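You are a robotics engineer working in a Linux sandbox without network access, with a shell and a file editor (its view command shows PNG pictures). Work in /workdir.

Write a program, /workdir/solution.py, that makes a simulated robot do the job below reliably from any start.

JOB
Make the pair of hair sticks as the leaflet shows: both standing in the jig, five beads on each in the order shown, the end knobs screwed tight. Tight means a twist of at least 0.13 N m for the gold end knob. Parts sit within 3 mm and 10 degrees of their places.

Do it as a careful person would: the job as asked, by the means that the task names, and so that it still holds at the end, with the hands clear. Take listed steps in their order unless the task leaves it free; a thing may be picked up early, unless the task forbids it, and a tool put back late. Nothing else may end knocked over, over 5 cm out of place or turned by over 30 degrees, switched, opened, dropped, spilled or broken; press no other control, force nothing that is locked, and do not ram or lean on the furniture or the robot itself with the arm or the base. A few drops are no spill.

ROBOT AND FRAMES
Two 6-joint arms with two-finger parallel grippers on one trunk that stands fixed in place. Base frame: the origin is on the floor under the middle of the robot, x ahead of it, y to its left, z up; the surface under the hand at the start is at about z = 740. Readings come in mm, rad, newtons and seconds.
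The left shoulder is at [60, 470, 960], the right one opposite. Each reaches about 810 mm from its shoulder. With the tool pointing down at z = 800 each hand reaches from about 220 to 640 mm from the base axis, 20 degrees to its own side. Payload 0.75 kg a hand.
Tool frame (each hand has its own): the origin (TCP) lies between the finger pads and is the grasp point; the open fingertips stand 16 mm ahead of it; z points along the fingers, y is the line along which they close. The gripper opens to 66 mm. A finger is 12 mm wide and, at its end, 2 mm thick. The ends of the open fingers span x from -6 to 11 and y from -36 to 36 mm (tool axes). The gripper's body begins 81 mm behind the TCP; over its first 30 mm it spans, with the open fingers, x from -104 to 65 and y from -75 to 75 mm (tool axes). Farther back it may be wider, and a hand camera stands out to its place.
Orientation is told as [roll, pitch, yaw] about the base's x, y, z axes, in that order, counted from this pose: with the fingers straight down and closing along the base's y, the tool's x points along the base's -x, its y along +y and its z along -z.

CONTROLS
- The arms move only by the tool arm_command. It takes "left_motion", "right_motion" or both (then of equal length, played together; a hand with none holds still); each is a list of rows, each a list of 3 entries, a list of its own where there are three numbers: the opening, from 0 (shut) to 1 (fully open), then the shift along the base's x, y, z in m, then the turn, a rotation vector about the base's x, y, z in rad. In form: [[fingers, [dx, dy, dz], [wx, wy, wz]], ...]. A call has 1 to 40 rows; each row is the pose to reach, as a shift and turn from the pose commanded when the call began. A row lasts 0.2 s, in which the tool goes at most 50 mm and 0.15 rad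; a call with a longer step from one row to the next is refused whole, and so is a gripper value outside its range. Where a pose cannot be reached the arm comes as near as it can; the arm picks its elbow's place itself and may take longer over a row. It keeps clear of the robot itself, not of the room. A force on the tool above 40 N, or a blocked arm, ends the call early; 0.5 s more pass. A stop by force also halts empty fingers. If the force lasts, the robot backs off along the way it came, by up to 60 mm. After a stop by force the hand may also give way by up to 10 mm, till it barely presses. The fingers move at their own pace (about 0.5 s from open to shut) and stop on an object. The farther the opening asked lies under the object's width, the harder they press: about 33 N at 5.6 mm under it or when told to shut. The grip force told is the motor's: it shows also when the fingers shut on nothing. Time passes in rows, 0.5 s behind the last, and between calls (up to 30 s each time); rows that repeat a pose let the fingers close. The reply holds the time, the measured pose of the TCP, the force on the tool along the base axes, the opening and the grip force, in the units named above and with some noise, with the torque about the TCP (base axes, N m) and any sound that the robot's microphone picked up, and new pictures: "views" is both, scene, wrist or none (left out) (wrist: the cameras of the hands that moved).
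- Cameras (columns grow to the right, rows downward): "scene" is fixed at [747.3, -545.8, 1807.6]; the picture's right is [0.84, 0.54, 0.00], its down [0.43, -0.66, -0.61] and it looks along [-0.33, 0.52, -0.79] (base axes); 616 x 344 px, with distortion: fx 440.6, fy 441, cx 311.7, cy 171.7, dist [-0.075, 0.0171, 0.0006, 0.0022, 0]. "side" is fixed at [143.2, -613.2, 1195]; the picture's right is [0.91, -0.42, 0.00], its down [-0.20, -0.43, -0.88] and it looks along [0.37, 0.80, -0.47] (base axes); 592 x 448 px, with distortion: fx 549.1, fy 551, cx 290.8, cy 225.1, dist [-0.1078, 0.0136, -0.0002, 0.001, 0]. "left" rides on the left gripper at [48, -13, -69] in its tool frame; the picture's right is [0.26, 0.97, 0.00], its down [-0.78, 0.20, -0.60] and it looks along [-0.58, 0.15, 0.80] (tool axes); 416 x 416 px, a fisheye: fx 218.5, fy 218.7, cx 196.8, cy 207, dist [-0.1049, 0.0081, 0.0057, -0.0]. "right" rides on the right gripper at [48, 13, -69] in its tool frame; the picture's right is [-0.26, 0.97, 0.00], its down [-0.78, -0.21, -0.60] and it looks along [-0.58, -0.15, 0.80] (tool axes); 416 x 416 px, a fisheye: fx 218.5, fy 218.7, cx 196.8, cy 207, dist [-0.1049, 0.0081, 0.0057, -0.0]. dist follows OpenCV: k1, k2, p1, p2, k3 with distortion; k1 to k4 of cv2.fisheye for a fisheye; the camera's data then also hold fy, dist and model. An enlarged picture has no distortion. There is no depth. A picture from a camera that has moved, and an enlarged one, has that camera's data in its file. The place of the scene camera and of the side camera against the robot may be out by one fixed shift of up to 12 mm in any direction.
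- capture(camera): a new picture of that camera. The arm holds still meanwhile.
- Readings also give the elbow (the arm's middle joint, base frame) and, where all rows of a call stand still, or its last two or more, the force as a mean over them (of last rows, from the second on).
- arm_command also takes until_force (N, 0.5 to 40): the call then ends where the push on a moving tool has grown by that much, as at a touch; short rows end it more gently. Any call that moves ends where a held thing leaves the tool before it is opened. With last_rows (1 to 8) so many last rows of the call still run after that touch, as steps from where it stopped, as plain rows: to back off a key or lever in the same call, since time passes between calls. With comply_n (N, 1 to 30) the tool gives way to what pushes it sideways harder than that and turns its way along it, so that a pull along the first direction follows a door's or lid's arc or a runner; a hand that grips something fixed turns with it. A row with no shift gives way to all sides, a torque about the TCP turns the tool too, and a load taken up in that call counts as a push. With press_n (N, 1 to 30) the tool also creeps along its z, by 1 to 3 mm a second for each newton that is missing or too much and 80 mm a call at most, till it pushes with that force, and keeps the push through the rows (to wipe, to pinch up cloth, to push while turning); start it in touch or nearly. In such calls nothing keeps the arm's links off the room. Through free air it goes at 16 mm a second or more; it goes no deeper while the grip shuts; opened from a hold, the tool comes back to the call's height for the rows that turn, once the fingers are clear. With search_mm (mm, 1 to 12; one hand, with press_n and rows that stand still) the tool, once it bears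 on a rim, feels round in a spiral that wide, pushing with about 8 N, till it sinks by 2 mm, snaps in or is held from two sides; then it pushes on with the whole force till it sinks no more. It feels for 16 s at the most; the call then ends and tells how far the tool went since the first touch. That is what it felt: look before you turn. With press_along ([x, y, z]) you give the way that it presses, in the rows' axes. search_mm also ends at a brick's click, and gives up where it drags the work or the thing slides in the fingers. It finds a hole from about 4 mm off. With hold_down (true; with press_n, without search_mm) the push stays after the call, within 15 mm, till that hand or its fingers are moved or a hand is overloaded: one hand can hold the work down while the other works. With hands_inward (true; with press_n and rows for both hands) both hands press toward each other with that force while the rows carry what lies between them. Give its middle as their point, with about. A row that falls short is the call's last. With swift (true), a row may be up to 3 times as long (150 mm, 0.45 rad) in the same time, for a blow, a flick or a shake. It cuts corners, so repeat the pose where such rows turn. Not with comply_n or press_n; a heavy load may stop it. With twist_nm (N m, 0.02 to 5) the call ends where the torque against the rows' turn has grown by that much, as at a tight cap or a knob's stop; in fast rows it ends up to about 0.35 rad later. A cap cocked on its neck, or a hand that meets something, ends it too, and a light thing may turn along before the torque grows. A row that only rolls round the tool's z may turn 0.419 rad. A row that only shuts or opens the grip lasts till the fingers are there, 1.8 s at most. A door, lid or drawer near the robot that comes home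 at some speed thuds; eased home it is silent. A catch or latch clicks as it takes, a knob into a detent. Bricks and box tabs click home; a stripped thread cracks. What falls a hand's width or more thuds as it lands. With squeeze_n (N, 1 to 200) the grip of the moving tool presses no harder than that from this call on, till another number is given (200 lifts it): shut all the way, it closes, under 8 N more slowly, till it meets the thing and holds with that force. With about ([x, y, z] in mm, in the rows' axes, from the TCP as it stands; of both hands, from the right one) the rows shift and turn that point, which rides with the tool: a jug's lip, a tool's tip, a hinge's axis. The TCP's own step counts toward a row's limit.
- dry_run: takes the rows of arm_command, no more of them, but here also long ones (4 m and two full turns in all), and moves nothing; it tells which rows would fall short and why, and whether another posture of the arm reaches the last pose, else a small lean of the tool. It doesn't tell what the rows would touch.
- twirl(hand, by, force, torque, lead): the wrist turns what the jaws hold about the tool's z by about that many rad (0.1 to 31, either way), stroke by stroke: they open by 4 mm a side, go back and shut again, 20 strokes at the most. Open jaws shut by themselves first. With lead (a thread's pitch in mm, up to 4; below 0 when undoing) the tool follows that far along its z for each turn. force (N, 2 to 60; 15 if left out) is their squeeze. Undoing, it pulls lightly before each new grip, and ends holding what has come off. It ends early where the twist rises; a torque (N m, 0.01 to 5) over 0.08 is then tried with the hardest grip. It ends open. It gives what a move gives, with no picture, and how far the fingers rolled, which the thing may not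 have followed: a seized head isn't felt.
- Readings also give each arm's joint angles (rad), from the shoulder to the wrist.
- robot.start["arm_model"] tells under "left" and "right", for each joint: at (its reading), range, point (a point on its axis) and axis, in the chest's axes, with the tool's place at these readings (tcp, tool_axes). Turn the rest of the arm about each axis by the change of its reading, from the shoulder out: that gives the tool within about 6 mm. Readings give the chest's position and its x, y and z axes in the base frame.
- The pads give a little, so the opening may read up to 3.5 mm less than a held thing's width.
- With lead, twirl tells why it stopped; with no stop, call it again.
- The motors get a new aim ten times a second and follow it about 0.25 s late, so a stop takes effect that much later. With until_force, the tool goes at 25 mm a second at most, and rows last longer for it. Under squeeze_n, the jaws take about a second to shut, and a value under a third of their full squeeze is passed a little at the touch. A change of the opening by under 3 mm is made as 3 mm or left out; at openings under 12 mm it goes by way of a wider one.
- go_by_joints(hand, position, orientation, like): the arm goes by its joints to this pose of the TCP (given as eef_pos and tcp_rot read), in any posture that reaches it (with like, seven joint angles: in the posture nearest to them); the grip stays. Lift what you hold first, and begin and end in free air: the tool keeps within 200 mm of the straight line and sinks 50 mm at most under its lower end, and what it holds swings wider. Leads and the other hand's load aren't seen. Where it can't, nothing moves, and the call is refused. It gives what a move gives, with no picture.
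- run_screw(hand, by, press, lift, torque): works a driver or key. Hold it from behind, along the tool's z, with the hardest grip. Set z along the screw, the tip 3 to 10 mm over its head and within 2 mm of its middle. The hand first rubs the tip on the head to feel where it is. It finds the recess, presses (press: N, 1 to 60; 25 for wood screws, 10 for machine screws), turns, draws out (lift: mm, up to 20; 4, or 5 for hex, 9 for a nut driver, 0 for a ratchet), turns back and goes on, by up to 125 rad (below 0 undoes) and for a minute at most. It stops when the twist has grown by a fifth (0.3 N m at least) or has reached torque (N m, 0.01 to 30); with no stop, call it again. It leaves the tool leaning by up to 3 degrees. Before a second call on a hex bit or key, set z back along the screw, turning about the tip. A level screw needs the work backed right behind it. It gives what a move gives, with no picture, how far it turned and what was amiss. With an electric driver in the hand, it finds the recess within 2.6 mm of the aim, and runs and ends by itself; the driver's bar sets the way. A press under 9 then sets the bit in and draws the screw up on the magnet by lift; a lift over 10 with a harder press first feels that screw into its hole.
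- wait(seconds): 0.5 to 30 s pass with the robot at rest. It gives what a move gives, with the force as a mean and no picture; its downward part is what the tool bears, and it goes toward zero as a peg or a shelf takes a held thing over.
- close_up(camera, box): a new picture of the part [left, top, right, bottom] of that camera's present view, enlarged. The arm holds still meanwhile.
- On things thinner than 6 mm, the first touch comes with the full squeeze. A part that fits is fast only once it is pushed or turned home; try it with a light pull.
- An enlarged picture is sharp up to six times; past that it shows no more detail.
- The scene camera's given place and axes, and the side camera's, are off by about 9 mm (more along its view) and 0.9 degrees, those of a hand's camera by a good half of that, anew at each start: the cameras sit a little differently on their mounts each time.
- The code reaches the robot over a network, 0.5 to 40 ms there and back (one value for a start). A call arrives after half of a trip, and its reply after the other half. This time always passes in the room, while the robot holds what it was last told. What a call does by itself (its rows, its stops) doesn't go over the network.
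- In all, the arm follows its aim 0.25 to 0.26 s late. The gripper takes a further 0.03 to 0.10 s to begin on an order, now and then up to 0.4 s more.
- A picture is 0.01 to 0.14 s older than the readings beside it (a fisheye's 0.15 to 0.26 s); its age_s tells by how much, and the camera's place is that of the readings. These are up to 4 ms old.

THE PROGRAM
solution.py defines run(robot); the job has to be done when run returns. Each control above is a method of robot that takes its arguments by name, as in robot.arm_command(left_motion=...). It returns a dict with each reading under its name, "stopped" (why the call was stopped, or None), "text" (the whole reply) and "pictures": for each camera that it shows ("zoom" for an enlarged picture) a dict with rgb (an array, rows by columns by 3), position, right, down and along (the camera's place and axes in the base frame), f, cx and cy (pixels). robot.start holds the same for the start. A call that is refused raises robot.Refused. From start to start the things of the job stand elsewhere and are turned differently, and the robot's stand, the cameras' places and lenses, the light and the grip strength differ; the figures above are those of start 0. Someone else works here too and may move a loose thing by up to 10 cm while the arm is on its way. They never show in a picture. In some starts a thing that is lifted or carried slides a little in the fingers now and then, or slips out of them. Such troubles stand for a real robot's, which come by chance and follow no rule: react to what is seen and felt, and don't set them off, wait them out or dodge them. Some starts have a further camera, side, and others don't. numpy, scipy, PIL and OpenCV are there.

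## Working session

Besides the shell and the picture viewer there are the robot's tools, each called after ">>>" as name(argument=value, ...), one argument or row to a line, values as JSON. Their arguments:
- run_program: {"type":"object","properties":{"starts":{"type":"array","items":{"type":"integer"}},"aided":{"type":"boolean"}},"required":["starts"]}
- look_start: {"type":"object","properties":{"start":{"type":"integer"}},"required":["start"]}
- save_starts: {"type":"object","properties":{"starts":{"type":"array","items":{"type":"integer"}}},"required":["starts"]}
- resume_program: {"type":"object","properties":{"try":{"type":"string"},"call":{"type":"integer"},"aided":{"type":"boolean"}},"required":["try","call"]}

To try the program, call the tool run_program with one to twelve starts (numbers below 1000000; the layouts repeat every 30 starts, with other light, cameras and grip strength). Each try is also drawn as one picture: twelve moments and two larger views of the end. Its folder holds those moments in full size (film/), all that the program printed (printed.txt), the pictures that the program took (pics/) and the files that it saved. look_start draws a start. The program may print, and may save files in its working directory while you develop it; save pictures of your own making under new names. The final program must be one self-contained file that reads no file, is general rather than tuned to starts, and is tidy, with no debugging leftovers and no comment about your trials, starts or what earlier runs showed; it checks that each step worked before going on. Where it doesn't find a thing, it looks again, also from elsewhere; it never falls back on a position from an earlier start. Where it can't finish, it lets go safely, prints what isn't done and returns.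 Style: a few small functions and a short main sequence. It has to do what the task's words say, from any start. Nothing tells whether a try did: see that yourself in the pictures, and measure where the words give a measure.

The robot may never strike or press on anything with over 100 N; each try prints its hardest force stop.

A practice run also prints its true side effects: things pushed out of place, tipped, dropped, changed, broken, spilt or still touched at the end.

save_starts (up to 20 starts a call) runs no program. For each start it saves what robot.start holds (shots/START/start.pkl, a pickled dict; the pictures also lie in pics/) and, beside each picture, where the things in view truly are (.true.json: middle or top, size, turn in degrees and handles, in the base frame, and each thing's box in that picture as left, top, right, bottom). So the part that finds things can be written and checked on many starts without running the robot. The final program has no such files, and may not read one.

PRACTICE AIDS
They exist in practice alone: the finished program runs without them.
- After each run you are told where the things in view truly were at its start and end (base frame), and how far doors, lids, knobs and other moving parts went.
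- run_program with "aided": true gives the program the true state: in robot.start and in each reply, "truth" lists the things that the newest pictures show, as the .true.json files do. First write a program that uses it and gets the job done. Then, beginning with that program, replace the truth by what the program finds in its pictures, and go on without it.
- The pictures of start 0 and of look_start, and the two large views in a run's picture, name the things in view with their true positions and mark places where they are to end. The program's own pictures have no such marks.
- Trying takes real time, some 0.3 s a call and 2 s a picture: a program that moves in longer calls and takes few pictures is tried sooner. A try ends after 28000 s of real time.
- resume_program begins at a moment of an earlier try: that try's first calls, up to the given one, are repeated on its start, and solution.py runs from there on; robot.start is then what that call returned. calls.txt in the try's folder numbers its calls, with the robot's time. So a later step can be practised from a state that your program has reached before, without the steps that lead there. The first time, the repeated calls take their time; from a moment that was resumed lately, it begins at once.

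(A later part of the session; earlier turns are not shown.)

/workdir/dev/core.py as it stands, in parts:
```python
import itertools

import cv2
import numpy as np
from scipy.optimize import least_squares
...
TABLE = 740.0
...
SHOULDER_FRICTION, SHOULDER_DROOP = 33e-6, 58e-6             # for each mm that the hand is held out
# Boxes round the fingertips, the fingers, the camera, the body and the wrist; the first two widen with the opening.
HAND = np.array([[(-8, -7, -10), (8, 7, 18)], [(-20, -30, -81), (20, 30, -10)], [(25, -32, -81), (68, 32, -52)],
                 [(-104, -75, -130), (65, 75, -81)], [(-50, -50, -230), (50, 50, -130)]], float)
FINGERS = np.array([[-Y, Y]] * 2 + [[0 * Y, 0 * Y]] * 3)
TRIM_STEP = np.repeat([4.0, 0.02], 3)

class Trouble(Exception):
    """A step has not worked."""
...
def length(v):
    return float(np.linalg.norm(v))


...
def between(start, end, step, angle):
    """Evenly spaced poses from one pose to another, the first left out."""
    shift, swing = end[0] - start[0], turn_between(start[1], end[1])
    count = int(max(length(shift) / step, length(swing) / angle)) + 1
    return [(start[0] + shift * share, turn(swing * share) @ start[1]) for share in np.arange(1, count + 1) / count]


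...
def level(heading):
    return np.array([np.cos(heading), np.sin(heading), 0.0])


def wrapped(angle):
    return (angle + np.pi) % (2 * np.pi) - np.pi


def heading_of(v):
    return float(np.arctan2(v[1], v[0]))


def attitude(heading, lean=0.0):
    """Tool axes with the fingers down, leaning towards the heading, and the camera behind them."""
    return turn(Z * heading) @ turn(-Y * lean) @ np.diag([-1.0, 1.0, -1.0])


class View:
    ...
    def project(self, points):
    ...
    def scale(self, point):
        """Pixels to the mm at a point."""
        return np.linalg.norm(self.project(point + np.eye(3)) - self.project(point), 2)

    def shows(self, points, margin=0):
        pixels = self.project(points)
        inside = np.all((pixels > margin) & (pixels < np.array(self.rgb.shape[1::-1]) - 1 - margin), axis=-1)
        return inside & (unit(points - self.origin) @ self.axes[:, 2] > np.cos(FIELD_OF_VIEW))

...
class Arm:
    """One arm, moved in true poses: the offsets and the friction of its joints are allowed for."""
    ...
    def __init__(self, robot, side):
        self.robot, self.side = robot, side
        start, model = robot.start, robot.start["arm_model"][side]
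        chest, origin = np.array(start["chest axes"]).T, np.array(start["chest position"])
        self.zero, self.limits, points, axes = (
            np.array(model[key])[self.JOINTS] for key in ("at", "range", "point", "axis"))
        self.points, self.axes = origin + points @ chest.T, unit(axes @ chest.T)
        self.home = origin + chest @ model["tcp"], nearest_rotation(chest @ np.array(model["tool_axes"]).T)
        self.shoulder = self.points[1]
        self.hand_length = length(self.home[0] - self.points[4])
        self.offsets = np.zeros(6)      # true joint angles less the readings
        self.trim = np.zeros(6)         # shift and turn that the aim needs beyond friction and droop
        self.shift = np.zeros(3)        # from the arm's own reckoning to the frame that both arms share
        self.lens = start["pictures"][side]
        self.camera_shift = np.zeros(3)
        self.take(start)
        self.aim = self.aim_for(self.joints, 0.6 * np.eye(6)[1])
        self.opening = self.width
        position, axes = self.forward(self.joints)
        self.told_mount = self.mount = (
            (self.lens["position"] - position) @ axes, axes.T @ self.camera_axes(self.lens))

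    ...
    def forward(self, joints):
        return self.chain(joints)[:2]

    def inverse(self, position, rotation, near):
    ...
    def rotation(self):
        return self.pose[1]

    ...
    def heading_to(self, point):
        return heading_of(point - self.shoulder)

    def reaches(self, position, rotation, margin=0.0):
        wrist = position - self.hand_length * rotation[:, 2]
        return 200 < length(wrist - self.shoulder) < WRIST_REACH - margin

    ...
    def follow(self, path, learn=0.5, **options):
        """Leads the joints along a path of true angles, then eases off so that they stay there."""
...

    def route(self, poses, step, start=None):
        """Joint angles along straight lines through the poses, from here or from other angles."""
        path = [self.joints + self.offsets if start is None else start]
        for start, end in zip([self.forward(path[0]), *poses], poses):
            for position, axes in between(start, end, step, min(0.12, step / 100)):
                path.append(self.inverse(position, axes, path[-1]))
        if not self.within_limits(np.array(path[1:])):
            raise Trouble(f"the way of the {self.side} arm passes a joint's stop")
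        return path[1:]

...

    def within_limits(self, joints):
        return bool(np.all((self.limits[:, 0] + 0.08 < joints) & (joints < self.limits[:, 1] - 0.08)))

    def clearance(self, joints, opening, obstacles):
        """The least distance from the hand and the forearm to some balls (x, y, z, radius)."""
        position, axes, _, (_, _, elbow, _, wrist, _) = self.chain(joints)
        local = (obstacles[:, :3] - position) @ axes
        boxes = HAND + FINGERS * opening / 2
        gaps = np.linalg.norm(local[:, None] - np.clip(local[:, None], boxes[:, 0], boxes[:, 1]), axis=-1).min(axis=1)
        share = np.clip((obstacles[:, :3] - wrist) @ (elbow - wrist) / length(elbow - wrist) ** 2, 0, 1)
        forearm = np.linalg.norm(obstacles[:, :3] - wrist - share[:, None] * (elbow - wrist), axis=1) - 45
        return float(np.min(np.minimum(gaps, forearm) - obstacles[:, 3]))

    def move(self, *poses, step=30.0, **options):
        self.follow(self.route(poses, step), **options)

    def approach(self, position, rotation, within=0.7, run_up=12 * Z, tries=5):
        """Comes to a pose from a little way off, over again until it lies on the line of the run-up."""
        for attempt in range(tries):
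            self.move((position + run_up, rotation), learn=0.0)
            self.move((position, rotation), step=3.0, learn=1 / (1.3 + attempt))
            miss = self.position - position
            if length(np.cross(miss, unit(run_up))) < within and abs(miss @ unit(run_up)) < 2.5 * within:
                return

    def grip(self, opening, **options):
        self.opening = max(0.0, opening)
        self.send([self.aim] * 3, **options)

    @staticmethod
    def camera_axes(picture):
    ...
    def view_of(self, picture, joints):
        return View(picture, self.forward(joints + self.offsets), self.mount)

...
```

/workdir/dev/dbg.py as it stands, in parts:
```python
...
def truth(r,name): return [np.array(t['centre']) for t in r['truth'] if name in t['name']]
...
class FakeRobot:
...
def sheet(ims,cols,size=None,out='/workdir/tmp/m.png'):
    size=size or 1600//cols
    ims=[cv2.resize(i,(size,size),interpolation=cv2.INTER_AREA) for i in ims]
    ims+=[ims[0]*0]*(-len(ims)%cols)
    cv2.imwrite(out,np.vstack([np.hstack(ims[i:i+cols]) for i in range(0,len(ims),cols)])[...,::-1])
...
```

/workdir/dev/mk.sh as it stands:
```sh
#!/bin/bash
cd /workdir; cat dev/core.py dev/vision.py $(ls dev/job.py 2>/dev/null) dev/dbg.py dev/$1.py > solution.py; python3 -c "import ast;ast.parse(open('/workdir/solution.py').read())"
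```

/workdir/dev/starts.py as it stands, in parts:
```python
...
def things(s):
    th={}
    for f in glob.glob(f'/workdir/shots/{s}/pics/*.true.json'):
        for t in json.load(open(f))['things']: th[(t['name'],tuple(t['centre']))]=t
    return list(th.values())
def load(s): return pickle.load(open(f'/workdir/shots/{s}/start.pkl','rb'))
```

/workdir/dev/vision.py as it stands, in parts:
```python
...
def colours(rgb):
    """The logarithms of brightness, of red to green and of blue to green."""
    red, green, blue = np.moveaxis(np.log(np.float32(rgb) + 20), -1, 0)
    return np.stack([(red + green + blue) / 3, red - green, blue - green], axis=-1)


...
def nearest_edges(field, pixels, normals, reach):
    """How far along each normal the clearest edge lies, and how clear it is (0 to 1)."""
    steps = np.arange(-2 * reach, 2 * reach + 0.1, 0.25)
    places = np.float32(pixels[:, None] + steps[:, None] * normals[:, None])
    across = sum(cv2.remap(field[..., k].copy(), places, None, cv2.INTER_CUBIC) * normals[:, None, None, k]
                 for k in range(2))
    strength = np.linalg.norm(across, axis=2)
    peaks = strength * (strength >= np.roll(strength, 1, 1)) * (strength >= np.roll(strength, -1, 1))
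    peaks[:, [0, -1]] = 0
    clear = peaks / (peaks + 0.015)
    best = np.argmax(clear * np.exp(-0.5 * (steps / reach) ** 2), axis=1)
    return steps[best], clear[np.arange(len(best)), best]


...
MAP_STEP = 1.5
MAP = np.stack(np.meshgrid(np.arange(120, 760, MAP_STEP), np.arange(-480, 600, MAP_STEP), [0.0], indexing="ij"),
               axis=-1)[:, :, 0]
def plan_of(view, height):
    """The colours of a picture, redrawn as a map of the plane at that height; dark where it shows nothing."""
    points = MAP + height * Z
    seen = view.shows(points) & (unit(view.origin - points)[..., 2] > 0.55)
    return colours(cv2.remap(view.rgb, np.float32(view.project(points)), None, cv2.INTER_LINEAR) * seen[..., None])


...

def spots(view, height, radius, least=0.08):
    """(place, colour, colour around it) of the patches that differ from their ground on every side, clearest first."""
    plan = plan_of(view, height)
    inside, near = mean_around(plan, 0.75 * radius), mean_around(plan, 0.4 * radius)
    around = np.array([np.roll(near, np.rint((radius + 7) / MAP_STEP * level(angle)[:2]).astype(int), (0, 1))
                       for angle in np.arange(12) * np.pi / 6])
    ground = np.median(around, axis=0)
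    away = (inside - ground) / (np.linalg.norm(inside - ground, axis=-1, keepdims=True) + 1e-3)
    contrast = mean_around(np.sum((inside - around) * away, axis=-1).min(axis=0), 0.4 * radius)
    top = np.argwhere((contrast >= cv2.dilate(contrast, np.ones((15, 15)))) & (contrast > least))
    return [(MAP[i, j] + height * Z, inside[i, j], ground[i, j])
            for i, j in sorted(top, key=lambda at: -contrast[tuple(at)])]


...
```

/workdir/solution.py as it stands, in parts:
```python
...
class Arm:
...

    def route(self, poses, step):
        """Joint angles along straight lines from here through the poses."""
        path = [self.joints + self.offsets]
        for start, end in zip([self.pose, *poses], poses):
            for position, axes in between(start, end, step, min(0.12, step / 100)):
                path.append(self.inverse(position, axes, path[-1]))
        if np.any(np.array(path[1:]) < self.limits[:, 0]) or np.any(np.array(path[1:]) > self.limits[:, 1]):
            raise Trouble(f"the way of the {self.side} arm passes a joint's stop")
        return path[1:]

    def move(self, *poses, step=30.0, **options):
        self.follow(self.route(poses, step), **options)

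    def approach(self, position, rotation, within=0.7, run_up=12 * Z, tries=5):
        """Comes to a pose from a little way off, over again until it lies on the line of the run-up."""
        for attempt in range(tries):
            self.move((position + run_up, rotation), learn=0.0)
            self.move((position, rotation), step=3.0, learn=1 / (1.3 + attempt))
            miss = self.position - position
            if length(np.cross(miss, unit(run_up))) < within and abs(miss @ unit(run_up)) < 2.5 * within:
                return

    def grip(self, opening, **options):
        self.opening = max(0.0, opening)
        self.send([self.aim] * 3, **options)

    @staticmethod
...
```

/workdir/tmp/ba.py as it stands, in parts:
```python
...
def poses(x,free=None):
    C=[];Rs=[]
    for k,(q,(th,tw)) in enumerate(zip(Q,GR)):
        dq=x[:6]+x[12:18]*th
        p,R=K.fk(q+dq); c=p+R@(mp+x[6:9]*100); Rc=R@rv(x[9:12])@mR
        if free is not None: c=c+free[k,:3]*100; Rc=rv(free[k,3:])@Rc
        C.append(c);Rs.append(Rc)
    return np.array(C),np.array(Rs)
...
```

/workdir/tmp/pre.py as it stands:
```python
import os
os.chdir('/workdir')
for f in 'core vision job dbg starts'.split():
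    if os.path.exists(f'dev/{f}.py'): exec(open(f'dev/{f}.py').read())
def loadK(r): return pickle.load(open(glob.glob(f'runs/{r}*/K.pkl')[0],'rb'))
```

View /workdir/start0/pics/000_scene.png

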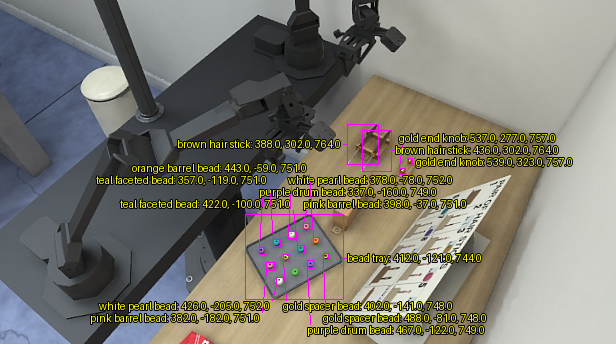

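View /workdir/start0/pics/000_side.png

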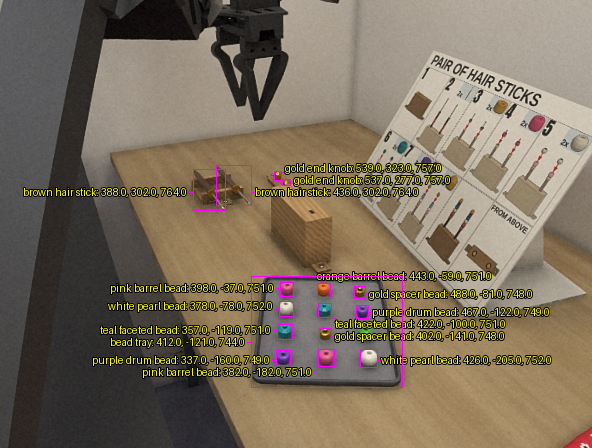

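```bash
cd /workdir && cat > tmp/t1.py <<'E'
exec(open('/workdir/tmp/pre.py').read())
K=pickle.load(open('runs/015_start0/K.pkl','rb')); print({k:len(v) for k,v in K.items()})
st=load(0); print(np.array(st['arm_model']['left']['range']).T)
rows=[]
for s in range(30):
    th=things(s); mid=np.mean([t['centre'] for t in th if 'stick' in t['name']],0); jig=mid+[60,-222,0]
    tr=[t for t in th if 'tray' in t['name']][0]
    b=np.array([t['centre'] for t in th if 'bead' in t['name'] and 'tray' not in t['name']])
    print(s,jig[:2].round(),(np.array(tr['centre'])-jig)[:2].round(),tr.get('size'),round(tr.get('turn',tr.get('yaw',0)) or 0),(b-jig).min(0)[:2].round(),(b-jig).max(0)[:2].round(), len(b))
print(tr, {t['name'] for s in range(30) for t in things(s)})
E
python3 tmp/t1.py; cat dev/e9.py
```

```text
{'start': 1, 'shots': 2, 'cal': 2, 'bead': 6, 'slot': 2, 'stick': 3, 'knob': 2}
[[-3.05 -1.82  0.    0.03 -3.05 -1.83 -3.05]
 [ 3.05  1.22  0.    3.11  3.05  2.2   3.05]]
0 [472.  80.] [ -60. -201.] [210.0, 170.0, 9.0] -116 [-135. -285.] [  16. -117.] 11
1 [522.  80.] [ -76. -280.] [210.0, 170.0, 9.0] -115 [-151. -364.] [  -2. -196.] 11
2 [422.  80.] [ -35. -227.] [210.0, 170.0, 9.0] -82 [ -94. -302.] [  25. -152.] 11
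3 [422.  80.] [ -42. -281.] [210.0, 170.0, 9.0] -89 [ -93. -352.] [  10. -211.] 11
4 [472. 130.] [ -78. -252.] [210.0, 170.0, 9.0] -75 [-145. -332.] [ -12. -173.] 11
5 [472.  80.] [  10. -272.] [210.0, 170.0, 9.0] -88 [ -43. -342.] [  62. -201.] 11
6 [422. 180.] [ -16. -270.] [210.0, 170.0, 9.0] -109 [ -86. -352.] [  54. -189.] 11
7 [422.  80.] [ -74. -268.] [210.0, 170.0, 9.0] -110 [-144. -350.] [  -3. -186.] 11
8 [372. 130.] [ -11. -290.] [210.0, 170.0, 9.0] -117 [ -87. -374.] [  64. -205.] 11
9 [372. 180.] [ -34. -253.] [210.0, 170.0, 9.0] -113 [-106. -336.] [  39. -170.] 11
10 [422.  80.] [ -44. -287.] [210.0, 170.0, 9.0] -110 [-115. -369.] [  27. -205.] 11
11 [422.  80.] [ -78. -215.] [210.0, 170.0, 9.0] -102 [-142. -293.] [ -15. -137.] 11
12 [422.  80.] [ -12. -243.] [210.0, 170.0, 9.0] -65 [ -87. -327.] [  62. -160.] 11
13 [422.  80.] [ -27. -272.] [210.0, 170.0, 9.0] -81 [ -88. -348.] [  33. -196.] 11
def run(robot):
    try: main(robot)
    finally: dump()
def main(robot):
    L=Arm(robot,'left'); Rr=Arm(robot,'right'); keep('start',robot.start)
    Rr.move(stations(Rr)[0])
    for A in (L,Rr):
        shots=survey(A); n=fit_offsets(A,shots); keep('shots',shots); keep('cal',(A.told_mount,A.camera_shift,A.mount,A.offsets))
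        print(n,np.degrees(A.offsets),A.mount[0]-A.told_mount[0]); A.move(stations(A)[0])
    T=[t for t in robot.start['truth'] if 'bead' in t['name'] and 'tray' not in t['name']]
    seen=set(); Rr.grip(40)
    for t in T:
        if t['name'] in seen: continue
        seen.add(t['name']); c=np.array(t['centre']); R=attitude(Rr.heading_to(c),0.35)
        Rr.move((c+[0,0,60],R),(c+[0,0,35],R)); keep('bead',(t,vd(Rr.look()),vd(Rr.look_closely(c,25))))
        Rr.move((c+[0,0,60],R))
    Rr.move(stations(Rr)[0])
    m=np.mean(truth(robot.start,'stick'),0); jig=m+[52,-222,56]
    L.move((jig+[0,0,60],attitude(-0.3,0.1))); keep('slot',vd(L.look())); keep('slot',vd(L.look_closely(jig,60)))
    L.move((m+[0,0,110],attitude(-1.57,0.0)),(m+[0,0,60],attitude(-1.57,0.0))); keep('stick',vd(L.look()))
    s=truth(robot.start,'stick')[1]
    L.move((s+[0,10,40],attitude(-1.57,0.45))); keep('stick',vd(L.look())); keep('stick',vd(L.look_closely(s+[0,-20,0],25)))
    L.move((s+[0,10,90],attitude(-0.3,0.1)))
    for k in truth(robot.start,'knob'):
        R=attitude(L.heading_to(k),0.2)
        L.move((k+[0,0,70],R),(k+[0,0,40],R)); keep('knob',(k,vd(L.look()),vd(L.look_closely(k,25))))
    L.move(stations(L)[0])Traceback (most recent call last):
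  File "/workdir/tmp/t1.py", line 7, in <module>
    tr=[t for t in th if 'tray' in t['name']][0]
       ~~~~~~~~~~~~~~~~~~~~~~~~~~~~~~~~~~~~~~^^^
IndexError: list index out of range
```

```bash
cd /workdir && cat > tmp/t1.py <<'E'
exec(open('/workdir/tmp/pre.py').read())
print({t['name'] for s in range(30) for t in things(s)})
for s in range(14,30):
    th=things(s); 
    try:
        mid=np.mean([t['centre'] for t in th if 'stick' in t['name']],0); jig=mid+[60,-222,0]
        b=np.array([t['centre'] for t in th if 'bead' in t['name'] and 'tray' not in t['name']])
        print(s,jig[:2].round(),(b-jig).min(0)[:2].round(),(b-jig).max(0)[:2].round(), len(b))
    except Exception as e: print(s,'-')
def arms_of(K):
    out=[]
    for side,cal,shots in zip(('left','right'),K['cal'],K['shots']):
        A=Arm(FakeRobot(K['start'][0]),side); A.told_mount,A.camera_shift,A.mount,A.offsets=cal
        out.append((A,[A.view_of(*s) for s in shots]))
    return out
ims=[]
for s in (0,4,13):
    K=pickle.load(open(f'runs/015_start{s}/K.pkl','rb'))
    (L,V),(R,W)=arms_of(K)
    for i in (0,13):
        v=V[i]; pts=MAP+764*Z
        im=cv2.remap(v.rgb,np.float32(v.project(pts)),None,cv2.INTER_CUBIC)*v.shows(pts)[...,None]
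        ims.append(np.ascontiguousarray(im[::-1,::-1][40:400,0:360]))
sheet(ims,3,500)
E
python3 tmp/t1.py
```

```text
{'pink barrel bead', 'white pearl bead', 'brown hair stick', 'gold end knob', 'gold spacer bead', 'green faceted bead', 'purple drum bead', 'bead tray', 'teal faceted bead', 'orange barrel bead'}
14 [422.  80.] [-150. -282.] [  -2. -115.] 12
15 [522.  80.] [-125. -295.] [  -8. -145.] 11
16 [422.  80.] [ -85. -361.] [  58. -196.] 11
17 [422.  80.] [-138. -280.] [  16. -111.] 11
18 [472. 130.] [ -86. -360.] [  22. -216.] 11
19 [372. 180.] [-105. -351.] [  11. -201.] 11
20 [472. 180.] [-103. -277.] [   4. -133.] 11
21 [422.  80.] [-122. -332.] [  14. -171.] 11
22 [472.  80.] [-120. -314.] [  20. -151.] 11
23 [522.  80.] [-153. -288.] [ -47. -146.] 11
24 [372. 130.] [-123. -344.] [  15. -182.] 11
25 [522.  80.] [-133. -326.] [ -18. -178.] 11
26 [422.  80.] [-149. -286.] [   8. -116.] 11
27 [422. 130.] [-111. -344.] [  40. -176.] 11
28 [422.  80.] [ -51. -345.] [  83. -185.] 11
29 [372.  80.] [-139. -299.] [  14. -131.] 11
```

View /workdir/tmp/m.png

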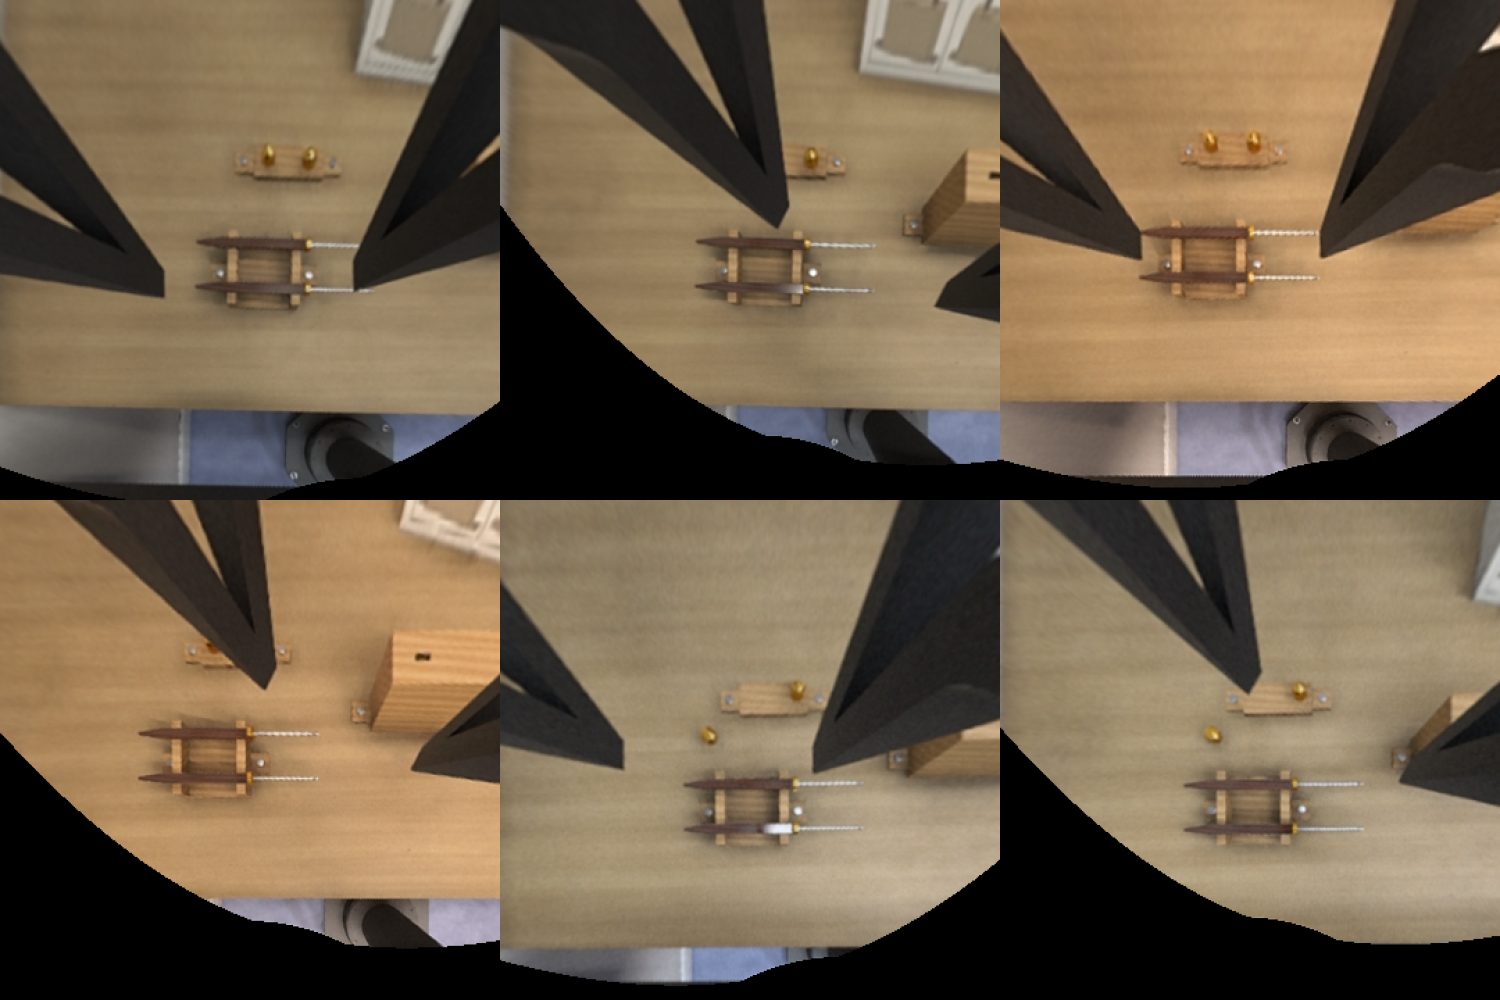

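```bash
cd /workdir && python3 - <<'E'
import re
p='dev/core.py'; s=open(p).read()
s=s.replace('''import itertools

import cv2''','''import itertools
from collections import namedtuple

import cv2''')
s=s.replace('''# Boxes round the fingertips, the fingers, the camera, the body and the wrist; the first two widen with the opening.
HAND = np.array([[(-8, -7, -10), (8, 7, 18)], [(-20, -30, -81), (20, 30, -10)], [(25, -32, -81), (68, 32, -52)],
                 [(-104, -75, -130), (65, 75, -81)], [(-50, -50, -230), (50, 50, -130)]], float)
FINGERS = np.array([[-Y, Y]] * 2 + [[0 * Y, 0 * Y]] * 3)
''','''# Boxes round the fingers (three, which widen with the opening), the camera, the body and the wrist.
HAND = np.array([[(-8, -7, -10), (8, 7, 18)], [(-12, -17, -35), (12, 17, -10)], [(-20, -30, -81), (20, 30, -35)],
                 [(25, -32, -81), (68, 32, -52)], [(-104, -75, -130), (65, 75, -81)],
                 [(-50, -50, -230), (50, 50, -130)]], float)
FINGERS = np.array([[-Y, Y]] * 3 + [[0 * Y, 0 * Y]] * 3)
''')
a=s.index('    def route(self'); b=s.index('    def within_limits')
s=s[:a]+'''    def route(self, poses, step):
        """Joint angles along straight lines from here through the poses."""
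        path = [self.joints + self.offsets]
        for start, end in zip([self.pose, *poses], poses):
            for position, axes in between(start, end, step, min(0.12, step / 100)):
                path.append(self.inverse(position, axes, path[-1]))
        if not self.within_limits(np.array(path[1:])):
            raise Trouble(f"the way of the {self.side} arm passes a joint's stop")
        return path[1:]

    def posture(self, position, rotation):
        """The joint angles for a pose, with the elbow up and the wrist bent; None if there are none."""
        if not self.reaches(position, rotation, 10.0):
            return None
        outward = self.heading_to(position)
        roll = wrapped(heading_of(rotation[:, 1]) - np.pi / 2 - outward)
        try:
            joints = self.inverse(position, rotation, [-outward, 0.4, 1.6, 0, 1.1, roll])
            if joints[4] < 0:
                joints = self.inverse(position, rotation, joints * [1, 1, 1, 1, -1, 1] + [0, 0, 0, np.pi, 0, np.pi])
        except Trouble:
            return None
        joints = wrapped(joints)
        return joints if joints[4] > 0.2 and abs(joints[3]) < 2.0 and self.within_limits(joints) else None

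'''+s[b:]
s=s.replace('''        self.shoulder = self.points[1]
''','''        self.shoulder = self.points[1]
''')
s=s.replace('''        return float(np.min(np.minimum(gaps, forearm) - obstacles[:, 3]))

''','''        return float(np.min(np.minimum(gaps, forearm) - obstacles[:, 3]))

    def travel(self, position, rotation, obstacles):
        """Goes to a pose in free air by the joints, over or in front of the obstacles where they are in the way."""
        here = self.joints + self.offsets
        needed = min(12.0, self.clearance(here, self.width, obstacles) - 1)
        for height, back in itertools.product((TABLE + 65, TABLE + 160, TABLE + 245), (0, 90, 180)):
            ends = [(np.r_[place[:2], max(place[2], height)], axes) for place, axes in (self.pose, (position, rotation))]
            vias = [ends[0], *((place - back * X, axes) for place, axes in ends), ends[1], (position, rotation)]
            stops = [here] + [joints for joints in (self.posture(*via) for via in vias) if joints is not None]
            path = np.vstack([np.linspace(a, b, int(abs(b - a).max() / 0.06 + 1.9))[1:] for a, b in zip(stops, stops[1:])]
                             + [stops[-1]])
            if length(self.forward(path[-1])[0] - position) < 1 and all(
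                    self.clearance(joints, max(self.width, self.opening), obstacles) > needed and
                    self.forward(joints)[0][2] > min(self.position[2], position[2], TABLE + 65) - 8 for joints in path):
                return self.follow(path)
        raise Trouble(f"the {self.side} arm finds no free way to {np.round(position)}")

''')
open(p,'w').write(s)

p='dev/vision.py'; s=open(p).read()
s=s.replace('''def spots(view''','''def shifted(plan, offset):
    """The map as it is at that offset from each place."""
    return np.roll(plan, -np.rint(offset[:2] / MAP_STEP).astype(int), (0, 1))


def peaks(score, least):
    """The indices of a map's peaks, highest first."""
    tops = np.argwhere((score >= cv2.dilate(score, np.ones((15, 15)))) & (score > least))
    return sorted(map(tuple, tops), key=lambda at: -score[at])


def spots(view''')
s=s.replace('''    around = np.array([np.roll(near, np.rint((radius + 7) / MAP_STEP * level(angle)[:2]).astype(int), (0, 1))
                       for angle in np.arange(12) * np.pi / 6])
''','''    around = np.array([shifted(near, (radius + 7) * level(angle)) for angle in np.arange(12) * np.pi / 6])
''')
s=s.replace('''    top = np.argwhere((contrast >= cv2.dilate(contrast, np.ones((15, 15)))) & (contrast > least))
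    return [(MAP[i, j] + height * Z, inside[i, j], ground[i, j])
            for i, j in sorted(top, key=lambda at: -contrast[tuple(at)])]
''','''    return [(MAP[at] + height * Z, inside[at], ground[at]) for at in peaks(contrast, least)]
''')
s=s.replace('''    peaks = strength * (strength >= np.roll(strength, 1, 1)) * (strength >= np.roll(strength, -1, 1))
    peaks[:, [0, -1]] = 0
    clear = peaks / (peaks + 0.015)
''','''    edges = strength * (strength >= np.roll(strength, 1, 1)) * (strength >= np.roll(strength, -1, 1))
    edges[:, [0, -1]] = 0
    clear = edges / (edges + 0.015)
''')
s+='''

def colour_at(view, place, radius):
    """The usual colour within the radius of a place."""
    size = max(3, int(1.4 * radius * view.scale(place)))
    patch = cv2.getRectSubPix(view.rgb, (size, size), tuple(view.project(place)))
    return np.median(colours(patch), axis=(0, 1))
'''
open(p,'w').write(s)
E
cat > tmp/t2.py <<'E'
exec(open('/workdir/tmp/pre.py').read())
def arms_of(K):
    out=[]
    for side,cal,shots in zip(('left','right'),K['cal'],K['shots']):
        A=Arm(FakeRobot(K['start'][0]),side); A.told_mount,A.camera_shift,A.mount,A.offsets=cal
        out.append((A,[A.view_of(*s) for s in shots]))
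    return out
def stick_sightings(view, height):
    plan = plan_of(view, height)
    dark, blue, headings = -plan[..., 0], plan[..., 2], np.arange(90) * np.pi / 45
    def ridge(layer, heading, start, end, most):
        sides = np.maximum(*(shifted(layer, side * level(heading + np.pi / 2)) for side in (-9, 9)))
        proud = np.clip(layer - sides, 0, most) / most
        return np.mean([shifted(proud, step * level(heading)) for step in np.linspace(start, end, 12)], axis=0)
    scores = np.array([ridge(dark, h, -112, -4, 0.3) * ridge(blue, h, 4, 70, 0.1) for h in headings])
    best = scores.max(axis=0)
    return [(MAP[at] + height * Z, headings[scores[:, at[0], at[1]].argmax()], best[at]) for at in peaks(best, 0.15)]
for s in (0,4,13):
    K=pickle.load(open(f'runs/015_start{s}/K.pkl','rb'))
    (L,V),(R,W)=arms_of(K); print(truth(K['start'][0],'stick'))
    for i in (0,1,13):
        t=time.time(); r=stick_sightings(V[i],764); print(round(time.time()-t,1),[(p[:2].round().tolist(),round(h,2),round(float(c),2)) for p,h,c in r[:5]])
# posture test
for r in (380,440,500,560,620,680):
    row=[]
    for lean in (0,0.15,0.3,0.45,0.6):
        ok=[dh for dh in (0,.3,.6,.9,1.2,1.5,2) if L.posture(L.shoulder*[1,1,0]+r*level(-0.8)+762*Z,attitude(-0.8+dh,lean)) is not None]
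        ok2=[dh for dh in (0,.3,.6,.9,1.2,1.5,2) if L.posture(L.shoulder*[1,1,0]+r*level(-0.8)+985*Z,attitude(-0.8+dh,lean)) is not None]
        row.append(f"{(ok[0],ok[-1]) if ok else None}/{(ok2[0],ok2[-1]) if ok2 else None}")
    print(r,row)
E
python3 tmp/t2.py
```

```text
[array([388., 302., 764.]), array([436., 302., 764.])]
1.1 [([387.0, 302.0], np.float64(4.68), 0.39), ([388.0, 321.0], np.float64(4.68), 0.38), ([435.0, 300.0], np.float64(4.68), 0.38), ([436.0, 320.0], np.float64(4.68), 0.38), ([434.0, 270.0], np.float64(4.68), 0.38)]
1.0 [([386.0, 310.0], np.float64(4.75), 0.41), ([386.0, 266.0], np.float64(4.75), 0.37), ([436.0, 298.0], np.float64(1.54), 0.33), ([387.0, 332.0], np.float64(1.54), 0.31), ([435.0, 268.0], np.float64(4.68), 0.29)]
0.9 [([435.0, 267.0], np.float64(4.68), 0.55), ([388.0, 280.0], np.float64(4.68), 0.51), ([387.0, 296.0], np.float64(4.68), 0.49), ([436.0, 303.0], np.float64(4.68), 0.43), ([390.0, 339.0], np.float64(4.68), 0.37)]
[array([388., 352., 764.]), array([436., 352., 764.])]
0.9 [([400.0, 330.0], np.float64(4.75), 0.61), ([447.0, 327.0], np.float64(4.75), 0.6), ([399.0, 362.0], np.float64(4.68), 0.54), ([448.0, 363.0], np.float64(4.75), 0.51), ([448.0, 381.0], np.float64(4.75), 0.49)]
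0.8 [([447.0, 340.0], np.float64(4.68), 0.48), ([447.0, 363.0], np.float64(4.68), 0.45), ([399.0, 402.0], np.float64(4.75), 0.35), ([399.0, 326.0], np.float64(4.75), 0.32), ([399.0, 382.0], np.float64(4.68), 0.29)]
1.0 [([447.0, 330.0], np.float64(4.75), 0.56), ([399.0, 330.0], np.float64(4.75), 0.53), ([447.0, 354.0], np.float64(4.68), 0.47), ([447.0, 384.0], np.float64(4.75), 0.4), ([399.0, 400.0], np.float64(4.75), 0.37)]
[array([338., 302., 764.]), array([386., 302., 764.])]
1.0 [([393.0, 282.0], np.float64(4.75), 0.63), ([345.0, 314.0], np.float64(4.75), 0.4), ([345.0, 294.0], np.float64(4.75), 0.39), ([344.0, 333.0], np.float64(4.75), 0.36), ([345.0, 352.0], np.float64(4.75), 0.32)]
0.9 [([344.0, 322.0], np.float64(4.75), 0.37), ([392.0, 333.0], np.float64(1.54), 0.31), ([400.0, 273.0], np.float64(1.75), 0.28), ([390.0, 294.0], np.float64(1.54), 0.24), ([387.0, 356.0], np.float64(4.82), 0.24)]
1.0 [([393.0, 282.0], np.float64(4.75), 0.61), ([344.0, 280.0], np.float64(4.75), 0.51), ([392.0, 310.0], np.float64(4.75), 0.47), ([392.0, 332.0], np.float64(4.75), 0.42), ([344.0, 316.0], np.float64(4.68), 0.36)]
380 ['(0, 2)/(0, 2)', '(0, 2)/(0, 2)', '(0, 2)/(0, 2)', '(0.6, 2)/(0, 2)', '(0.6, 2)/(0, 2)']
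440 ['(0, 2)/(0, 2)', '(0, 2)/(0, 2)', '(0, 2)/(0, 2)', '(0.3, 2)/(0, 2)', '(0.3, 2)/(0, 2)']
500 ['(0, 2)/(0, 2)', '(0, 2)/(0, 2)', '(0, 2)/(0, 2)', '(0, 2)/(0, 2)', '(0.3, 2)/(0, 2)']
560 ['(0, 2)/None', '(0, 2)/(0, 0.9)', '(0, 2)/(0, 1.2)', '(0, 1.5)/(0, 1.2)', '(0.3, 1.5)/(0, 1.2)']
620 ['None/None', 'None/None', '(0, 0.9)/None', '(0, 0.9)/(0, 0.6)', '(0, 0.9)/(0, 0.9)']
680 ['None/None', 'None/None', 'None/None', 'None/None', '(0, 0.3)/None']
```

```bash
cd /workdir && sed -i 's/dark, blue, headings = -plan\[..., 0\], plan\[..., 2\]/dark, blue, headings = -plan[..., 0], plan[..., 2] + 0.6 * plan[..., 0]/; s/4, 70, 0.1)/4, 70, 0.2)/; s/for i in (0,1,13)/for i in (0,1,2,11,12,13)/; s/round(h,2),round/round(float(h),2),round/; s/r\[:5\]/r[:4]/' tmp/t2.py && python3 tmp/t2.py | head -21
```

```text
[array([388., 302., 764.]), array([436., 302., 764.])]
1.0 [([435.0, 270.0], 4.68, 0.4), ([387.0, 272.0], 4.68, 0.38), ([387.0, 302.0], 4.68, 0.32), ([456.0, 516.0], 1.12, 0.26)]
1.0 [([386.0, 303.0], 4.75, 0.28), ([386.0, 266.0], 4.75, 0.27), ([388.0, 333.0], 1.54, 0.24), ([435.0, 270.0], 4.68, 0.23)]
0.9 [([388.0, 267.0], 4.68, 0.82), ([280.0, 140.0], 3.98, 0.43), ([636.0, 216.0], 5.86, 0.31), ([603.0, 234.0], 5.93, 0.3)]
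0.9 [([435.0, 261.0], 4.75, 0.58), ([387.0, 270.0], 4.68, 0.55), ([456.0, 90.0], 5.45, 0.2)]
0.9 []
0.8 [([435.0, 268.0], 4.68, 0.57), ([388.0, 280.0], 4.68, 0.54), ([388.0, 300.0], 4.68, 0.52), ([574.0, 351.0], 0.63, 0.25)]
[array([388., 352., 764.]), array([436., 352., 764.])]
0.8 [([447.0, 327.0], 4.75, 0.6), ([400.0, 330.0], 4.75, 0.59), ([510.0, 549.0], 1.05, 0.35), ([450.0, 462.0], 4.05, 0.18)]
1.1 [([447.0, 332.0], 4.68, 0.39), ([447.0, 358.0], 4.68, 0.31), ([399.0, 402.0], 4.75, 0.28), ([402.0, 344.0], 1.54, 0.25)]
0.9 [([399.0, 328.0], 4.68, 0.71), ([447.0, 362.0], 4.68, 0.51), ([447.0, 344.0], 4.75, 0.4), ([628.0, 237.0], 5.93, 0.31)]
0.9 [([398.0, 327.0], 4.75, 0.37), ([448.0, 248.0], 1.54, 0.2)]
1.2 [([448.0, 224.0], 1.61, 0.27)]
1.1 [([447.0, 330.0], 4.75, 0.56), ([399.0, 330.0], 4.75, 0.51), ([620.0, 358.0], 0.56, 0.24), ([420.0, 334.0], 2.93, 0.16)]
[array([338., 302., 764.]), array([386., 302., 764.])]
1.2 [([393.0, 282.0], 4.75, 0.64), ([345.0, 294.0], 4.75, 0.42), ([345.0, 314.0], 4.75, 0.4), ([344.0, 333.0], 4.75, 0.3)]
0.9 [([345.0, 309.0], 4.68, 0.28), ([392.0, 333.0], 1.54, 0.27), ([344.0, 291.0], 4.75, 0.26), ([344.0, 279.0], 4.75, 0.25)]
0.9 [([392.0, 284.0], 4.75, 0.61), ([632.0, 256.0], 5.93, 0.27), ([308.0, 144.0], 4.05, 0.17)]
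1.0 [([345.0, 282.0], 4.75, 0.66), ([392.0, 282.0], 4.75, 0.57), ([345.0, 356.0], 4.75, 0.18)]
1.2 []
1.2 [([393.0, 282.0], 4.75, 0.56), ([344.0, 280.0], 4.75, 0.49), ([590.0, 366.0], 0.63, 0.22)]
```

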